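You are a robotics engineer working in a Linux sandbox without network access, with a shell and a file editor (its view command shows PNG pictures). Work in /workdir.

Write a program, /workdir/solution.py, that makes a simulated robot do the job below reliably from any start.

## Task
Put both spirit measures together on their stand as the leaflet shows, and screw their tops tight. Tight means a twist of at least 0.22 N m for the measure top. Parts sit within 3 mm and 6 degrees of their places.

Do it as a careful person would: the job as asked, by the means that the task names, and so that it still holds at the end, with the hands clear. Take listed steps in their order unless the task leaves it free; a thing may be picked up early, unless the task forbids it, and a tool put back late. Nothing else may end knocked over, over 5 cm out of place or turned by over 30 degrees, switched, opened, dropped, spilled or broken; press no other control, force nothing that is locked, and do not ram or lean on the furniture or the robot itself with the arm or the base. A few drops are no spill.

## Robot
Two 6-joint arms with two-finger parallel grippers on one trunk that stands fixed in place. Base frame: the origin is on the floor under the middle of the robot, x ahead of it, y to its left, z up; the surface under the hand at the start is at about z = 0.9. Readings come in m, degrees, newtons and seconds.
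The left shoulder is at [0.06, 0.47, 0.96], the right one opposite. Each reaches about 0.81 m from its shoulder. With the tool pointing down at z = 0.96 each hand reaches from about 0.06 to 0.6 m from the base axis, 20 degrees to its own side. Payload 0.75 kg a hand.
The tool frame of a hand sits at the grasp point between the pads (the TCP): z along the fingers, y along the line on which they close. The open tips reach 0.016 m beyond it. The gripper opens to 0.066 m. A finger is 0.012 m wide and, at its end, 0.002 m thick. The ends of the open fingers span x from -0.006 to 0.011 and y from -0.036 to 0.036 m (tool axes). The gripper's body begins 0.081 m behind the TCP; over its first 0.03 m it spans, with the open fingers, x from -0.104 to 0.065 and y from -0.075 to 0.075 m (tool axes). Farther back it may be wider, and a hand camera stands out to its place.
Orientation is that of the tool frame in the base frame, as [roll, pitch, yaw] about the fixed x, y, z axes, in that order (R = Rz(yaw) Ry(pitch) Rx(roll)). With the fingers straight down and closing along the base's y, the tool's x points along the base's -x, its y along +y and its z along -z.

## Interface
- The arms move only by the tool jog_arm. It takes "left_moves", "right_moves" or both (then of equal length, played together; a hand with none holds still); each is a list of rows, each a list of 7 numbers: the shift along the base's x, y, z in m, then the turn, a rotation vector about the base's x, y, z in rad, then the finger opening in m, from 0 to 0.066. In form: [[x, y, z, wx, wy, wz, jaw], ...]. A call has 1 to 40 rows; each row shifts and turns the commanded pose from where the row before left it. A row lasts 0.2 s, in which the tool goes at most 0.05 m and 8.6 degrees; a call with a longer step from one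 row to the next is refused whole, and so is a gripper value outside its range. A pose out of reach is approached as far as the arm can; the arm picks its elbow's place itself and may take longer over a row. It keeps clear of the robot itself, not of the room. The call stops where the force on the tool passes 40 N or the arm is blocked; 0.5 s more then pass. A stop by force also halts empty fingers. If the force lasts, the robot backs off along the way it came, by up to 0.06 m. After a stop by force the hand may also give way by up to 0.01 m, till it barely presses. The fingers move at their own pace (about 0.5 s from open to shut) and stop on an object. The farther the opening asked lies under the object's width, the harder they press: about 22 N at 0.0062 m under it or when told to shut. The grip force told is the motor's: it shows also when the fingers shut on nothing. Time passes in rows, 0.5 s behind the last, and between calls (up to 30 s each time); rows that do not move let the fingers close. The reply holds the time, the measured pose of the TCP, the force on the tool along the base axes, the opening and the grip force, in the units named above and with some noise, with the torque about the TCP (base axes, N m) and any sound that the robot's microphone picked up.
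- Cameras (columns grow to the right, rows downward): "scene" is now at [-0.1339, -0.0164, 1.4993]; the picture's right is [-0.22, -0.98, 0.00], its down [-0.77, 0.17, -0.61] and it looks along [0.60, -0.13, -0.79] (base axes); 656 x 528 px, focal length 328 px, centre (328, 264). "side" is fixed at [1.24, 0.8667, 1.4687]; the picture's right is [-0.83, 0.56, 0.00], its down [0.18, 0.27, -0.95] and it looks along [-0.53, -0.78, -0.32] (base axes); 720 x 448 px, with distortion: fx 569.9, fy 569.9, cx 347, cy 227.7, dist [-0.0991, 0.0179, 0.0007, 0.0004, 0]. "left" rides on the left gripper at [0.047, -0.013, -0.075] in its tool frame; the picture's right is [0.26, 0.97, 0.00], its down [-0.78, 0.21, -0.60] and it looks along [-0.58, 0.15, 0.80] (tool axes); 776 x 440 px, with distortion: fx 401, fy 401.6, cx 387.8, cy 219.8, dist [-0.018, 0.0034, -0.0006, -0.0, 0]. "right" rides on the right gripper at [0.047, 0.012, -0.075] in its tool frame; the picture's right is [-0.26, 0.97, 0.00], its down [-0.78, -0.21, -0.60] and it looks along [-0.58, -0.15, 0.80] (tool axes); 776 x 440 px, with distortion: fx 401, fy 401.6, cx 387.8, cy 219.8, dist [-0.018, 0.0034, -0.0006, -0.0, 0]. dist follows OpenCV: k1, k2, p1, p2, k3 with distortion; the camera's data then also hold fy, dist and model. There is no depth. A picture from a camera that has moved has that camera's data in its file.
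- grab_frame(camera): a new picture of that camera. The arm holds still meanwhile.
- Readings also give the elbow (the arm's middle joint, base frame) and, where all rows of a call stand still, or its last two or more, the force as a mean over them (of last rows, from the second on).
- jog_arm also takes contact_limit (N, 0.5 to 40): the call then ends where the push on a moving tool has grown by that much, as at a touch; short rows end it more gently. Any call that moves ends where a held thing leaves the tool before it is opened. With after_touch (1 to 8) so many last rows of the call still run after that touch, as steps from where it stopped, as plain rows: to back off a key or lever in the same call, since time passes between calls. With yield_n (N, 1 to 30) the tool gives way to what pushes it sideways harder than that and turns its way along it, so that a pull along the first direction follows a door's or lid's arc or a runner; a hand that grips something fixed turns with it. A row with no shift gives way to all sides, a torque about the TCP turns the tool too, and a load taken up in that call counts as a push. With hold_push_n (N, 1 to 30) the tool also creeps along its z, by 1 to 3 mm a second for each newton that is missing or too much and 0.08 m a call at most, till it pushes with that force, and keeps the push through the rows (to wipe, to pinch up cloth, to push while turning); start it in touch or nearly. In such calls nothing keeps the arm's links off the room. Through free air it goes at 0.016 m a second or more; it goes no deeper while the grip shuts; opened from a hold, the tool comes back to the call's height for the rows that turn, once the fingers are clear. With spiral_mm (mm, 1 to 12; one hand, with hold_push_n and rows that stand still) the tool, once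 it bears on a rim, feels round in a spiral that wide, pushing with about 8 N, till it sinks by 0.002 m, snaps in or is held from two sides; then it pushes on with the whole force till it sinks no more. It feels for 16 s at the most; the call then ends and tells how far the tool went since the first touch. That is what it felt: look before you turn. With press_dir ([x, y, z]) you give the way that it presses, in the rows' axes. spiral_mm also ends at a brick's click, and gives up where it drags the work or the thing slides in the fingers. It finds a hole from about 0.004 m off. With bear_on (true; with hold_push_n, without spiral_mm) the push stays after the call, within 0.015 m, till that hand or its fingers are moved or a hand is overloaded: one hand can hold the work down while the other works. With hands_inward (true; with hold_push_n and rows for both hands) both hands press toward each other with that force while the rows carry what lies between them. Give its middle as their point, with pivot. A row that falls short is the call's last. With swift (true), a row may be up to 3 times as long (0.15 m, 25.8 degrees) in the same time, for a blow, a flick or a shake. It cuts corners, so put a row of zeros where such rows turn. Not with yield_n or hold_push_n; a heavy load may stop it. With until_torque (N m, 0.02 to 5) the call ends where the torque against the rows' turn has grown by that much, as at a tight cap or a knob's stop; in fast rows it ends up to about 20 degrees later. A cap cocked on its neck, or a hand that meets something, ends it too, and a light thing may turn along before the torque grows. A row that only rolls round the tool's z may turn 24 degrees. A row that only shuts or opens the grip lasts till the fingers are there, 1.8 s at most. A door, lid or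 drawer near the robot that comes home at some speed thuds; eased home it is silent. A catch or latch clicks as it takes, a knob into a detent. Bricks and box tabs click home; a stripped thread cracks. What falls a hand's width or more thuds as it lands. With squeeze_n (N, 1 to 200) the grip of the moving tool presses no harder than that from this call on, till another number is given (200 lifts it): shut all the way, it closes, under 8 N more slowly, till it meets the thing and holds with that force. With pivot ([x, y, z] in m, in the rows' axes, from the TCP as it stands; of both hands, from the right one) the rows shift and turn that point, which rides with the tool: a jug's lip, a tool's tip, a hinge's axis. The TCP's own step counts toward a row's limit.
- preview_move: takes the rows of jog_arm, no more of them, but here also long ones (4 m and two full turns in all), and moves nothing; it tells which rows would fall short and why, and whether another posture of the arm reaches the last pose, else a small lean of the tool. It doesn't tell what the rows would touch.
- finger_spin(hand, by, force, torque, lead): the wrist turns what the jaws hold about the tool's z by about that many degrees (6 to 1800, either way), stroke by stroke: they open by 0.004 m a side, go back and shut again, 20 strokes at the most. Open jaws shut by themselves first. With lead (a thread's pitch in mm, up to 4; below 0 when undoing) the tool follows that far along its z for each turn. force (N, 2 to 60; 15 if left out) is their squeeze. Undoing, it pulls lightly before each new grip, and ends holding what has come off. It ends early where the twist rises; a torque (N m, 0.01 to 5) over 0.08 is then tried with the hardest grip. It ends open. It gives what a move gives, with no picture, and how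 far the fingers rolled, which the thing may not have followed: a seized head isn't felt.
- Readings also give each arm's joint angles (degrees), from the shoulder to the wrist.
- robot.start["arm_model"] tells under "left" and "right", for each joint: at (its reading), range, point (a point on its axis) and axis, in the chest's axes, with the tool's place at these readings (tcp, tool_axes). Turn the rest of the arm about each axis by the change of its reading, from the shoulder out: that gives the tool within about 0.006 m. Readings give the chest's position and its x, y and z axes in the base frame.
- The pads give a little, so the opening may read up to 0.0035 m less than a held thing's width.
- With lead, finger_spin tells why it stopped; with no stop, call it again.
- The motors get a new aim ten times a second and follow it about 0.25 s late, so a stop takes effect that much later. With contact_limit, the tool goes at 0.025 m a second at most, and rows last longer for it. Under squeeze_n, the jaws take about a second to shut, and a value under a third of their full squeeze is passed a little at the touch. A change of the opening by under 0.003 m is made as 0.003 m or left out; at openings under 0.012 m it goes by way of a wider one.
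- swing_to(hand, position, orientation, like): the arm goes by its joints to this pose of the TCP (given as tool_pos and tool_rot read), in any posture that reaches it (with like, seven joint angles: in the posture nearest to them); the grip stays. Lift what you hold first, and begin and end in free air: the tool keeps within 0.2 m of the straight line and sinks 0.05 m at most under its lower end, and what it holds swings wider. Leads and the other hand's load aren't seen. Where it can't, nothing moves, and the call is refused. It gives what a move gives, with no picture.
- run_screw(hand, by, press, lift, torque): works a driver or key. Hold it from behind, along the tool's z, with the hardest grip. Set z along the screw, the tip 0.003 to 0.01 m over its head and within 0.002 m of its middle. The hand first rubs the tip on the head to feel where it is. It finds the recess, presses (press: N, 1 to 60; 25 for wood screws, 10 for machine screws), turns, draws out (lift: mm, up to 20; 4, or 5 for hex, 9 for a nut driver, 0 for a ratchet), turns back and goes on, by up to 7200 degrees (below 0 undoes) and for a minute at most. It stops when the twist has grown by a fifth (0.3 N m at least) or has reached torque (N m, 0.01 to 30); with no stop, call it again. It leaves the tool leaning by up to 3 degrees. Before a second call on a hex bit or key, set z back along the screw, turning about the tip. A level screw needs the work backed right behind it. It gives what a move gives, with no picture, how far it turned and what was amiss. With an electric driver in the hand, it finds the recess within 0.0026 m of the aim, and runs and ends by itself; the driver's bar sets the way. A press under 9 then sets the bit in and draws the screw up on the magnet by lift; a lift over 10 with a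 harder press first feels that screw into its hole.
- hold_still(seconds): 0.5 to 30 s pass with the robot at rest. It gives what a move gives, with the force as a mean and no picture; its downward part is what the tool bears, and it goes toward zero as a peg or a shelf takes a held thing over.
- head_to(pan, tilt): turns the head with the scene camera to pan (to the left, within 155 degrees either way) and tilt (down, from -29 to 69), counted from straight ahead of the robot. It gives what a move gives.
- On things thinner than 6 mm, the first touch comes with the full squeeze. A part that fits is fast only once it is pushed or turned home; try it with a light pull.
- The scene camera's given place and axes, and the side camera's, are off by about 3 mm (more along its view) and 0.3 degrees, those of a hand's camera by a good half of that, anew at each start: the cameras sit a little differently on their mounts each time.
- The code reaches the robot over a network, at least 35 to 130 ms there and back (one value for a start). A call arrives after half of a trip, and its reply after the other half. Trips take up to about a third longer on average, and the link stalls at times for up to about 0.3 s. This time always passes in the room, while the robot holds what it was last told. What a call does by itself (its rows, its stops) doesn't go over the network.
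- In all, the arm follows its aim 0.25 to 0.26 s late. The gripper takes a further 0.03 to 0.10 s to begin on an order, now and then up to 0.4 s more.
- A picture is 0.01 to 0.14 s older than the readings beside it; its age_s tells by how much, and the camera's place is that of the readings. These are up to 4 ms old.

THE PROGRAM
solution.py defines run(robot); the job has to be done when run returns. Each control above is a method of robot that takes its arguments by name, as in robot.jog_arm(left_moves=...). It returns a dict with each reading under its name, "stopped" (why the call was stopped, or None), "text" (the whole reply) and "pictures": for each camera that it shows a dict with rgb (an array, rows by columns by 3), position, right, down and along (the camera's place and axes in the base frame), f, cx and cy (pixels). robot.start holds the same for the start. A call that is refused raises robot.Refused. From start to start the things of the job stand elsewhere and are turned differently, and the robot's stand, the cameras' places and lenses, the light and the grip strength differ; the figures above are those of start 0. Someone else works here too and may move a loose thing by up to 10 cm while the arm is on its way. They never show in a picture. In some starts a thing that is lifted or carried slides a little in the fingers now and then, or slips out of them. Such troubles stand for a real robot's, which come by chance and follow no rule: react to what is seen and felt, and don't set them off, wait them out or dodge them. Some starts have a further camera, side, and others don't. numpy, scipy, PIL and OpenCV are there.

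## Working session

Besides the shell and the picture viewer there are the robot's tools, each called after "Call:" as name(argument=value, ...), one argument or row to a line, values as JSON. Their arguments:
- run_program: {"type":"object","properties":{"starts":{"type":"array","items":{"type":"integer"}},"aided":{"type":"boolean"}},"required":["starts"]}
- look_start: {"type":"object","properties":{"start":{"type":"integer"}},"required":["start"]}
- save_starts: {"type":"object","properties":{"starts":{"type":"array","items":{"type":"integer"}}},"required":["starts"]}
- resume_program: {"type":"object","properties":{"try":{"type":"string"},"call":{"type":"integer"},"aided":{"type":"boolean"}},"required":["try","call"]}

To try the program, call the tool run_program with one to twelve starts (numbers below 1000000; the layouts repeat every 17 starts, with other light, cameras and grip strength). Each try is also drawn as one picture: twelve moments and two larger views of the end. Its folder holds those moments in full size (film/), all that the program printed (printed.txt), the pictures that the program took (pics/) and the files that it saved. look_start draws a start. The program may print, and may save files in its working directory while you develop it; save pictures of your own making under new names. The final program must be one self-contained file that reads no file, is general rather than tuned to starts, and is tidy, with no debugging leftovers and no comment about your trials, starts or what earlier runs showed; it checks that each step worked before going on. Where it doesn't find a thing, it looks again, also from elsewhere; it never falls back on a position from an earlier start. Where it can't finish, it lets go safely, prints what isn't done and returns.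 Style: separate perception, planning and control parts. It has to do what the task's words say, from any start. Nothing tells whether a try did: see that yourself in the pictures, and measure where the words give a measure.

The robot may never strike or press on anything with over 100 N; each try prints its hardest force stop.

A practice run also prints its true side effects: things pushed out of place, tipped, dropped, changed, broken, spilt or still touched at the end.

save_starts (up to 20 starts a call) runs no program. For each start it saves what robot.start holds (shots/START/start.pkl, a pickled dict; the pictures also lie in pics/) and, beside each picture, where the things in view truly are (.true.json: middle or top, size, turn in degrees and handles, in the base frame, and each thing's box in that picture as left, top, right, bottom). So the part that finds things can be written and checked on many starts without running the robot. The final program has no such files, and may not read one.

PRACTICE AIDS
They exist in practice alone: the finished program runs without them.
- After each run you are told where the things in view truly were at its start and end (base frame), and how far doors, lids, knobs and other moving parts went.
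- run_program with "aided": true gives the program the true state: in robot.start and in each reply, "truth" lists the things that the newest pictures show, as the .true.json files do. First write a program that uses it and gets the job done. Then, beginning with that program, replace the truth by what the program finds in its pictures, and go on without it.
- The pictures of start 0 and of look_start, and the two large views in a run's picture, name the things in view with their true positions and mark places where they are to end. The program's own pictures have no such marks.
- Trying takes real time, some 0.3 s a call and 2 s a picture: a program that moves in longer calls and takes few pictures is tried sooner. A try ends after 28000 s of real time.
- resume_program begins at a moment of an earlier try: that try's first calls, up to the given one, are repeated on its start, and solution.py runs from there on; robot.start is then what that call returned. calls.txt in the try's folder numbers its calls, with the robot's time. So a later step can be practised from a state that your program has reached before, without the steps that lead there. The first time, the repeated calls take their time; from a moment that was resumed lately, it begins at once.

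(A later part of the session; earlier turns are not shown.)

```bash
cd /workdir; ls; wc -l src/*.py
```

```text
__pycache__
lib.py
pics
runs
shots
solution.py
src
src_028
src_030
src_033
src_034
src_041
src_043
start0
tools
view
   268 src/a_geometry.py
   145 src/b_models.py
   267 src/c_vision.py
   150 src/d_world.py
   335 src/d_world2.py
   507 src/e_plan.py
   152 src/f_arm.py
   563 src/g_job.py
  2387 total
tools/replay.py runs/DIR N = open-loop replay of recorded replies through present lib (log in /tmp/rp)
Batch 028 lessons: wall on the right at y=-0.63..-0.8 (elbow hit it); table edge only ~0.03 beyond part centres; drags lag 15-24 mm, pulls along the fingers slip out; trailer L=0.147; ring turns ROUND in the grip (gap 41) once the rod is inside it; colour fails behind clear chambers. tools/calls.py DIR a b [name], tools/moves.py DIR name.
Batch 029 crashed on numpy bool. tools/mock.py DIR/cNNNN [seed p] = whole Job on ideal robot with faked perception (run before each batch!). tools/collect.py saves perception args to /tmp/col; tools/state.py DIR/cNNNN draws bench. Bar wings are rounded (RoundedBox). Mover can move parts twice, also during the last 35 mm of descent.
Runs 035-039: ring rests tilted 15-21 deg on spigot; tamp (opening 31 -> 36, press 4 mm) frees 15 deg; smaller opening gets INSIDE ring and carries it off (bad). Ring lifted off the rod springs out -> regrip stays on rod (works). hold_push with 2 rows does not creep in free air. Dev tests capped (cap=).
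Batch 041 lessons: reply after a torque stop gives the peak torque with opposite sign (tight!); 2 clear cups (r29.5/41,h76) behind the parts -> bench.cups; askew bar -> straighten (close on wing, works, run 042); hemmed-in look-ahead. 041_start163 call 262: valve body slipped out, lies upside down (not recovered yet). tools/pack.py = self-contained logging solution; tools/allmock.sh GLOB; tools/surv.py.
```

```bash
cd /workdir; cat src/g_job.py
```

```text
SQUEEZE = 18                    # newtons
HARDEST = 200                   # the same, to lift the limit
SNUG = 0.12                     # newton metres at which a top begins to bear
TIGHT = 0.35                    # the same when it is tight, with room for the wrist's own friction
STIFFNESS = 0.95                # newton metres for each radian that a top is turned once it bears
STROKE = 140 * DEG              # the wrist's roll to either side while it turns a top
SETBACKS = 10                   # that are put up with in one piece of work
SEARCHES = 3                    # of the whole table, before a part is given up
STEPS = 40                      # that one piece of work may take


class Job:
    """The steps of the work, each with its checks."""

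    def __init__(self, robot):
        self.robot = robot
        self.rig = Rig(robot.start)
        self.bench = Bench(self.rig)
        self.planner = Planner(self.bench)
        self.arms = {hand: Arm(robot, self.rig, hand) for hand in HANDS}
        self.main = None
        self.last_seen = {}     # where to begin the search for a kind of part that is missing
        self.put_over = None    # the kind of part and the rod over which it was last seen
        self.tamped = False     # whether it has been pushed down since
        self.vain_searches = 0
        self.tight = set()      # the rods whose tops have been screwed tight

    def work(self):
        self.survey()
        far_rod = self.planner.far_rod(self.main)
        if self.planner.mounters(BAR, far_rod):     # the other hand may not reach that rod later on
            with suppress(Stuck):
                self.mount(BAR, far_rod)
        for rod in RODS:
            self.bring_stand()
            self.mount(BAR, rod)
        self.bring_stand()      # for the last time, since the springs cover what it is drawn by
        for rod in RODS:        # drawing it may have turned the bars
            self.bench.stacks[rod].remove(BAR)
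            self.put_over = BAR, rod
            self.mount(BAR, rod)
        for kind, rod in LEAFLET:
            self.mount(kind, rod)

    def persist(self, done, step, what):
        """Takes a step again and again until the work is done, drawing back after each setback."""
        setbacks, bumped = 0, False
        for _ in range(STEPS):
            self.planner.unrest = setbacks
            if done():
                return
            if setbacks > SETBACKS:
                break
            try:
                if bumped:
                    self.look_over_scene()
                bumped = False
                step()
            except Setback as setback:
                setbacks, bumped = setbacks + 1, bumped or isinstance(setback, Bump)
                self.draw_back()
        raise Stuck(what)

    # ---- getting about

    def travel(self, hand, goal, opening=None, rest=1):
        """Takes a hand to a pose, with the other one out of its way."""
        arm = self.arms[hand]
        for other in self.arms.values():
            if other is not arm:
                self.park(other)
        self.glide(arm, goal, opening, rest)
        return arm

    def glide(self, arm, goal, opening, rest):
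        width = arm.gap if arm.load else max(arm.gap, opening or 0)
        arm.opening = opening or arm.opening
        arm.follow(self.planner.route(arm.hand, arm.tool, goal, width, arm.load), rest)

    def park(self, arm):
        if not arm.parked:
            self.glide(arm, parking(arm.hand), None, 0)
            arm.parked = True

    def draw_back(self):
        """Lifts the working hand straight out of whatever it is in, and notes if it has lost its load."""
        for arm in self.arms.values():
            if not arm.parked:
                arm.set_fingers(arm.opening if arm.load else max(arm.opening, 0.03))
                if arm.load and not self.grips(arm, arm.load[0]):
                    self.lose_load(arm)
                course, distance, height, yaw, tilt = stance_of(arm.hand, arm.tool)
                high = drawn_in(arm.hand, np.array([course, distance, max(height, 1.09), yaw, tilt]))
                with suppress(Setback):
                    arm.rise_to(tool_of(arm.hand, high))

    # ---- looking

    def look_over_scene(self):
        """Looks for the stand with the head's camera; tells whether it is to be seen."""
        for arm in self.arms.values():
            self.park(arm)
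        for pan, tilt in ((0, 48), (20, 42), (-20, 54)):
            self.robot.head_to(pan=pan, tilt=tilt)
            if self.bench.find_stand(View(self.robot.grab_frame(camera="scene")["pictures"]["scene"])):
                return True
        return False

    def survey(self):
        """Finds the stand and the parts, and learns from the same pictures how the arms truly stand."""
        bench = self.bench
        if not self.look_over_scene():
            raise Stuck("the stand is not to be seen")
        views = {hand: [self.travel(hand, tool, rest=2).look() for tool in self.planner.first_looks(hand)]
                 for hand in HANDS}
        of_stand = [view for hand in HANDS for view in views[hand][:2]]
        for _ in range(2):
            self.rig.sightings = []
            for view in of_stand:
                bench.learn_fingers(view)
                bench.learn_arm(view)
            if not bench.face_stand(of_stand):
                break
        views, depth = sum(views.values(), []), bench.stand.place[0]
        area = (depth - 0.2, -0.78), (depth + 0.2, 0.78)
        bench.discover(views, *area)    # with these parts as marks, the rest are found more surely
        with suppress(Setback):
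            self.find_parts(views, *area)
        bench.note_cups(views, (depth - 0.1, -0.7), (depth + 0.3, 0.7))
        self.main = self.planner.main_hand()

        def step():
            near = [thing.place[:2] for thing in bench.loose + [bench.stand]]
            views.extend(self.search(next(filter(bench.missing, PARTS)), near, views))

        self.persist(lambda: not any(map(bench.missing, PARTS)), step, "not all parts are to be found")
        bench.chart(views)

    def look_at(self, point, heights):
        """A picture of a point of the table, or None if no hand can get one."""
        lookout = next(self.planner.lookouts(point, 0.05, heights=heights), None)
        return lookout and self.travel(*lookout, FULL_OPENING, 2).look()

    def find_parts(self, views, low, high):
        """Notes the parts that some views show, and looks from close by at what they leave in doubt."""
        bench, checked = self.bench, []
        for thing in bench.discover(views, low, high):
            if bench.lacks(thing) and all(thing.distance(place) > 0.03 for place in checked) and len(checked) < 8:
                checked.append(thing.place)
                view = self.look_at(thing.frame[:3, 3], (1.05, CRUISE))
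                if view:
                    needed = 0.72 - 0.06 * self.vain_searches
                    bench.discover([view], thing.place[:2] - 0.05, thing.place[:2] + 0.05, needed)

    def search(self, kind, near, earlier=()):
        """Looks the table over, from some places outwards, until a missing part is found."""
        bench, views = self.bench, []
        points = self.planner.search_points(near, earlier)
        low, high = points.min(0)[:2] - 0.03, points.max(0)[:2] + 0.03
        while len(points) and bench.missing(kind):
            view = self.look_at(points[0], (CRUISE,))
            points = points[length(points - points[0]) > 0.045]
            if view:
                views.append(view)
                self.find_parts([view], low, high)
                points = points[~bench.covers(view, points)]
        if bench.missing(kind):
            self.vain_searches += 1
            raise (Setback if self.vain_searches < SEARCHES else Stuck)(f"a {kind.name} is not to be found")
        self.vain_searches = 0
        return views

    def search_again(self, kind):
        self.search(kind, [self.last_seen.get(kind, self.bench.stand.place)[:2]])

    def views_of_stand(self, hand, rod=None):
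        """Pictures of the stand from one side after another, each of which has renewed its place."""
        for again in (False, True):
            middle = apply(self.bench.stand.frame, (rod.offset / 2 if rod else 0, 0, 0.065))
            seen = False
            for lookout in self.planner.lookouts(middle, 0.16, hand):
                view = self.travel(*lookout, FULL_OPENING, 2).look()
                if self.bench.track_stand(view):
                    seen = True
                    yield view
            if seen or again:
                return
            self.look_over_scene()

    def look_at_stand(self, hand):
        view = next(self.views_of_stand(hand), None)
        if view is None:
            raise Setback("the stand is not where it was")
        return view

    def watch_out(self, view, point):
        if self.bench.review(view, point):
            raise Setback("something has been moved near the hand")

    # ---- handling parts

    @staticmethod
    def grips(arm, kind):
        return kind.width * kind.squash - 5 * MM < arm.gap < kind.girth + 2.5 * MM

    def lose_load(self, arm):
        self.last_seen[arm.load[0]] = arm.part[:3, 3]
        arm.load, arm.opening = (), max(arm.gap, 0.03)

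    def look_at_load(self, arm):
        """Sees how the part now sits in the fingers; returns the picture, with the part as a blocker."""
        kind = arm.load[0]
        if not self.grips(arm, kind):
            self.lose_load(arm)
            raise Setback("the part is gone from the fingers")
        view = arm.look()
        arm.load = kind, self.bench.sight_held(view, *arm.load)
        return view.behind(kind.envelope, inverse(self.rig.camera_on_hand(arm.hand)) @ arm.load[1])

    def pick_up(self, pick):
        thing, kind = pick.thing, pick.thing.kind
        self.last_seen[kind] = thing.place
        self.put_over = (kind, thing.rod) if thing.rod else None
        for near in (False, True):
            above = raised(pick.frame @ pick.grasp, kind.height + LEAD_IN)
            arm = self.travel(pick.hand, *((above, opening_for(kind)) if near else (pick.hover, FULL_OPENING)), 2)
            view = arm.look()
            self.watch_out(view, thing.place)
            if not self.bench.confirm(view, thing):
                raise Setback("the part is not where it was")
        if not any(self.close_on(arm, kind, raised(pick.frame @ pick.grasp, rise)) for rise in (0.5 * MM, 2.5 * MM)):
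            raise Setback("the fingers have missed the part")
        held = inverse(arm.tool) @ pick.frame
        arm.load = kind, shifted(held, (0, -apply(held, (0, 0, kind.grip[0] * MM))[1], 0))
        self.bench.loose.remove(thing)
        arm.rise_to(raised(arm.tool, thing.lift))
        self.look_at_load(arm)
        return arm

    def close_on(self, arm, kind, tool):
        """Grips a part; if the fingers meet nothing or something wider, they open again."""
        arm.reach(tool, PAD, 1.2 * MM)
        arm.set_fingers(0.0, squeeze_n=SQUEEZE)
        if kind is RING:
            arm.jog([np.zeros(6)] * 5)      # it takes a while to give
        if self.grips(arm, kind) and arm.gap < kind.width + 1.5 * MM:
            return True
        arm.set_fingers(opening_for(kind))
        return False

    def let_go(self, arm, rise):
        arm.set_fingers(max(arm.load[0].width if arm.load else 0, arm.gap) + 0.012)
        arm.load = ()
        arm.rise_to(raised(arm.tool, rise), 0.015)

    def set_down(self, arm, wanted=None):
        """Stands the held part on the table, in the wanted frame if that can be done."""
        kind, frame = arm.load[0], self.planner.setting_down(arm.hand, *arm.load, wanted)
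        if frame is None:
            raise Stuck(f"there is no room to set a {kind.name} down")
        self.travel(arm.hand, raised(frame, 0.03) @ inverse(arm.load[1]))
        self.watch_out(self.look_at_load(arm), frame[:3, 3])
        arm.move(raised(frame, 0.005) @ inverse(arm.load[1]), 0.01, 2)
        arm.move(raised(arm.tool, TABLE - 0.5 * MM - arm.part[2, 3]), 0.003, 2)
        place = place_of(arm.part)
        self.bench.loose.append(Thing(kind, place, UPRIGHT))
        self.put_over = None
        self.let_go(arm, kind.height + LEAD_IN)

    def ferry(self, things, hand, useful, avoid=()):
        """Moves one of some things to a spot where it is of use; tells whether there was such a move."""
        for thing in things:
            move = self.planner.ferry(thing, hand, useful, avoid)
            if move:
                pick, frame = move
                self.set_down(self.pick_up(pick), frame)
                return True
        return False

    def hand_over(self, things, hand):
        """Brings one of some things within a hand's reach; tells whether there was such a move."""
        def handy(thing):
            return self.planner.can_pick(thing, [hand])

        return self.ferry([thing for thing in things if not handy(thing)], hand, handy)

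    def make_room(self, point, but=None, room=0.13, avoid=()):
        """Moves a thing away from near a point; tells whether there was such a move."""
        near = [thing for thing in self.bench.loose if thing is not but and thing.distance(point) < room]

        def away(thing):
            return thing.distance(point) > room and self.planner.can_pick(thing)

        return self.ferry(sorted(near, key=lambda thing: thing.distance(point)), self.main, away, avoid)

    def free_later_parts(self, kind):
        """Moves a part of another kind away before the measures hem it in; tells whether there was such a move."""
        def free(thing):
            return thing.distance(self.bench.stand.place) > 0.14 and not self.planner.hemmed_in(thing)

        later = [thing for thing in self.bench.loose if thing.kind is not kind]
        return self.ferry(filter(self.planner.hemmed_in, later), self.main, free)

    def loaded_arm(self):
        return next((arm for arm in self.arms.values() if arm.load), None)

    # ---- the stand

    def bring_stand(self):
        """Slides the stand to where the main hand can stand upright over both rods."""
        self.persist(lambda: self.planner.within_reach(self.main, self.bench.stand.place, 0.003), self.shift_stand,
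                     "the stand cannot be brought within reach")

    def shift_stand(self):
        """Does the next thing that brings the stand nearer: clears its way, or draws it along."""
        planner, bench = self.planner, self.bench
        if self.loaded_arm():
            return self.set_down(self.loaded_arm())
        if any(map(bench.missing, PARTS)):
            return self.search_again(next(filter(bench.missing, PARTS)))
        haul = planner.haul(self.main)
        if haul is None:
            raise Stuck("there is no room for the stand within reach")

        def aside(thing):
            return thing not in planner.in_the_way(haul) and planner.can_pick(thing)

        avoid, pull = [haul.sweep(0.012)], planner.pull(haul.rod, haul.shift)
        if self.ferry(planner.in_the_way(haul), self.main, aside, avoid):
            return None
        if pull:
            return self.drag(haul.rod, *pull)
        if not self.make_room(apply(bench.stand.frame, haul.rod.at(0)), None, 0.17, avoid):
            raise Stuck("there is no way to take hold of the stand")

    def drag(self, rod, hand, way_in, shift):
        before = self.bench.stand.place.copy()
        self.watch_out(self.look_at_stand(hand), apply(self.bench.stand.frame, rod.at(0)) + shift / 2)
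        if length(self.bench.stand.place - before) > 0.006:
            return
        arm = self.travel(hand, way_in[0], 0.03)
        arm.follow([step for a, b in zip(way_in, way_in[1:]) for step in between(a, b, 0.012)[1:]], 2)
        arm.set_fingers(0.0, squeeze_n=HARDEST)
        start, lead, gripped = arm.tool, arm.lead, self.grips(arm, STAND)
        with suppress(Setback):     # if the rod slips out, the picture afterwards tells how far it came
            for _ in range(3 * gripped):
                if length(arm.tool[:2, 3] - shifted(start, shift)[:2, 3]) > 4 * MM:
                    arm.move(shifted(start, shift), 0.008, 2)
            arm.ease(lead)
        gone = (arm.tool - start)[:3, 3] * (1, 1, 0)
        self.bench.dragged(rod, gone[:2])
        arm.set_fingers(0.03)
        arm.follow([shifted(step, gone) for step in way_in[::-1]])
        self.look_at_stand(hand)
        if length(self.bench.stand.place[:2] - before[:2]) < 0.2 * length(shift):
            raise Setback("the stand has not come along")

    # ---- putting together

    def mount(self, kind, rod):
        self.persist(lambda: kind in self.bench.stacks[rod], lambda: self.advance(kind, rod),
                     f"the {kind.name} does not go onto the {rod.name} rod")

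    def advance(self, kind, rod):
        """Does the next thing that brings a part of this kind nearer to its seat."""
        planner, bench = self.planner, self.bench
        arm = self.loaded_arm()
        if arm:
            return self.put_on(arm, rod) if arm.load[0] is kind else self.set_down(arm)
        if bench.missing(kind):
            return self.account_for(kind, rod)
        if kind is not BAR and self.free_later_parts(kind):
            return None
        things = [thing for thing in bench.of_kind(kind) if thing.rod] or bench.of_kind(kind)
        things.sort(key=lambda thing: thing.distance(bench.stand.place))
        picks = [pick for pick in (planner.direct(thing, rod) for thing in things) if pick]
        if picks:
            pick = min(picks, key=lambda pick: pick.cost)
            if not bench.stand_seen_by(pick.hand):
                self.look_at_stand(pick.hand)
            return self.put_on(self.pick_up(pick), rod)
        hands = sorted(planner.mounters(kind, rod), key=lambda hand: hand != self.main)
        if not (any(self.ferry(things, hand, lambda thing: planner.direct(thing, rod)) for hand in hands)
                or any(self.hand_over(things, hand) for hand in hands)
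                or any(self.make_room(thing.place, thing) for thing in things if not planner.can_pick(thing))
                or self.make_room(planner.meeting_place())
                or any(self.make_room(thing.place, thing) for thing in things)):
            raise Stuck(f"no {kind.name} can be brought to the {rod.name} rod")

    def put_on(self, arm, rod):
        planner, kind = self.planner, arm.load[0]
        threaded = kind is RING and not kind.squashed(arm.gap)      # it is round whenever the rod is inside it
        plan = planner.mounting_as_held(arm.hand, *arm.load, rod) if self.bench.stand_seen_by(*HANDS) else None
        if plan and not threaded:
            self.travel(arm.hand, plan.hover, rest=2)
            in_place = self.bench.stand_in_place(self.look_at_load(arm))
            plan = planner.mounting_as_held(arm.hand, *arm.load, rod) if in_place else None
        if plan is None:
            return self.start_over(arm)

        def tool_at(height):
            return planner.over_rod(rod, height, plan.spin) @ inverse(arm.load[1])

        clear = tool_at(rod.summit(kind) + LEAD_IN)
        if not threaded:
            self.travel(arm.hand, clear)
        self.put_over, self.tamped = (kind, rod), False
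        if kind is RING:
            arm.move(tool_at(SPIGOT_TOP + LEAD_IN), 0.01, 2)
            self.look_at_load(arm)
        for rim in rod.rims(kind):
            arm.reach(tool_at(rim + (6 if kind is RING else 4) * MM), arm.load[1][:3, 3], 0.7 * MM, 4 * MM)
            if kind is not RING and not self.pass_rim(arm, rim, 3 * MM if kind is rod.chamber else 5 * MM):
                arm.rise_to(clear, 0.008)
                return self.start_over(arm)
        self.last_seen[kind] = arm.part[:3, 3]
        if kind is TOP:
            arm.set_fingers(FULL_OPENING)
            arm.load = ()
            return self.screw_on(arm, rod)
        self.lower(arm, plan.release)
        self.let_go(arm, clear[2, 3] - arm.tool[2, 3])

    def start_over(self, arm):
        """Sets the part down, to look at the stand with a free view and to take a new grip."""
        self.set_down(arm)
        self.look_at_stand(arm.hand)
        raise Setback("the part could not be put on as it was held")

    @staticmethod
    def height_of(arm):
        return arm.part[2, 3] - TABLE

    def sink_to(self, arm, height, pace):
        arm.move(raised(arm.tool, height - self.height_of(arm)), pace, 2)

    def pass_rim(self, arm, rim, depth):
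        """Lowers the part over an edge; if it catches, the hand feels for the bore. Tells whether it is past."""
        kind, gap = arm.load[0], arm.gap
        self.sink_to(arm, rim - 9 * MM, 0.003)
        if self.height_of(arm) > rim - depth and (kind is not CORK or abs(arm.gap - gap) < 0.5 * MM):
            arm.press(4, spiral_mm=3)
            if self.height_of(arm) > rim - depth:
                self.sink_to(arm, rim - 9 * MM, 0.003)
        return self.height_of(arm) < rim - depth

    def lower(self, arm, height):
        for depth, slack, pace in ((0.5 * MM, MM, 0.008), (3 * MM, 3 * MM, 0.003)):
            if self.height_of(arm) > height + slack:
                self.sink_to(arm, height - depth, pace)

    def tamp(self, rod, frame):
        """Frees a ring that has caught on the spigot: a fingertip pushes its high side down and outwards."""
        tool = self.planner.on_ring(self.main, rod, frame)
        above = raised(tool, rod.tip + LEAD_IN - SPIGOT_TOP)
        arm = self.travel(self.main, above, 0.031)     # too wide for both tips to get inside the ring
        arm.reach(raised(tool, 10 * MM), TIPS, 0.7 * MM)
        arm.move(raised(tool, -4 * MM), 0.003, 2)
        arm.set_fingers(0.036)
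        arm.rise_to(above)

    def straighten(self, hand, tool):
        """Turns a bar into line with the stand: the fingers close on one wing and so bring it to their middle."""
        arm = self.travel(hand, raised(tool, 0.04), opening_for(BAR))
        arm.reach(tool, PAD, 0.7 * MM)
        arm.set_fingers(0.0, squeeze_n=SQUEEZE)
        arm.set_fingers(0.03)
        arm.rise_to(raised(tool, 0.04))

    def grip_top(self, arm, rod, yaw):
        """Rolls the open hand back to a yaw and takes hold of the top on a rod."""
        arm.roll(stance_of(arm.hand, arm.tool)[3] - yaw)
        tool, middle = self.planner.on_top(arm.hand, rod, yaw), PAD * (0, 0, 1)
        arm.settle(tool, middle, 0.8 * MM)
        if abs(arm.tool[2, 3] - tool[2, 3]) > 5 * MM:
            arm.reach(tool, middle, 0.8 * MM, 4 * MM)
        arm.set_fingers(0.0, squeeze_n=HARDEST)
        if not self.grips(arm, TOP):
            arm.set_fingers(FULL_OPENING)
            raise Setback("the fingers have missed the top")

    @staticmethod
    def tighten(arm):
        """Turns on by short steps; tells whether the twist has come up to the full torque."""
        for _ in range(12):
            angle = np.clip((TIGHT + 0.03 - arm.twist) / STIFFNESS, 2 * DEG, 9 * DEG)
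            if arm.roll(angle, 3 * DEG, 3, until_torque=TIGHT):
                return -arm.twist > 0.85 * TIGHT    # a stop tells the torque with which the top has held against it
            if arm.twist > TIGHT:
                break
        return arm.twist > 0.85 * TIGHT     # a weak grip slips a little sooner

    def screw_on(self, arm, rod):
        """Runs the top down by long strokes until it bears, and then tightens it."""
        snug = tight = False
        try:
            for _ in range(12):
                self.grip_top(arm, rod, 40 * DEG if snug else STROKE)
                tight = snug and self.tighten(arm)
                snug = not snug and arm.roll(2 * STROKE, until_torque=SNUG)
                arm.set_fingers(FULL_OPENING)
                if tight:
                    self.tight.add(rod)
                    return arm.rise_to(raised(arm.tool, 0.04))
        finally:
            arm.opening = FULL_OPENING
        raise Setback("the top does not come tight")

    def account_for(self, kind, rod):
        """Finds a part that has left the hand: on its seat, stuck above it, or somewhere on the table."""
        bench, frames = self.bench, []
        if self.put_over == (kind, rod):
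            hand = next((hand for hand, arm in self.arms.items() if not arm.parked), self.main)
            for view in self.views_of_stand(hand, rod):
                merit, frame = bench.sight_mounted(view, kind, rod)
                if merit > 0.6:
                    frames.append(frame)
                    if seated(kind, frame) and (kind is not TOP or rod in self.tight):
                        return bench.stacks[rod].append(kind)
                if len(frames) == 2:
                    break
        if not frames:
            self.search_again(kind)
        elif kind is TOP:
            self.screw_on(self.travel(self.main, raised(self.planner.on_top(self.main, rod, STROKE), 0.04),
                                      FULL_OPENING), rod)
        elif kind is RING and not self.tamped and frames[-1][2, 2] > np.cos(28 * DEG):
            self.tamped = True
            self.tamp(rod, frames[-1])
        elif kind is BAR and (wing := self.planner.on_wing(rod, frames[-1])):
            self.straighten(*wing)
        else:
            bench.note_stuck(kind, rod, frames[-1])
            raise Setback("the part is not on its seat")

    def finish(self):
        """Sets down what is still held and takes the hands away."""
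        for _ in range(3):
            try:
                if self.loaded_arm():
                    self.set_down(self.loaded_arm())
                for arm in self.arms.values():
                    self.park(arm)
                return
            except (Setback, Stuck):
                self.draw_back()
        arm = self.loaded_arm()
        if arm:     # no spot could be reached, so it is lowered onto what lies below
            with suppress(Setback):
                arm.move(raised(arm.tool, -self.height_of(arm)), 0.005, contact_limit=20)
            with suppress(Setback):
                self.let_go(arm, 0.08)


def run(robot):
    job = Job(robot)
    try:
        job.work()
    except (Setback, Stuck, robot.Refused) as reason:
        print("Cannot finish:", reason)
    job.finish()
    undone = [f"{kind.name} on the {rod.name} rod" for kind, rod in LEAFLET if kind not in job.bench.stacks[rod]]
    print("Not done: " + ", ".join(undone) if undone else "Both measures are put together and their tops are tight.")
```

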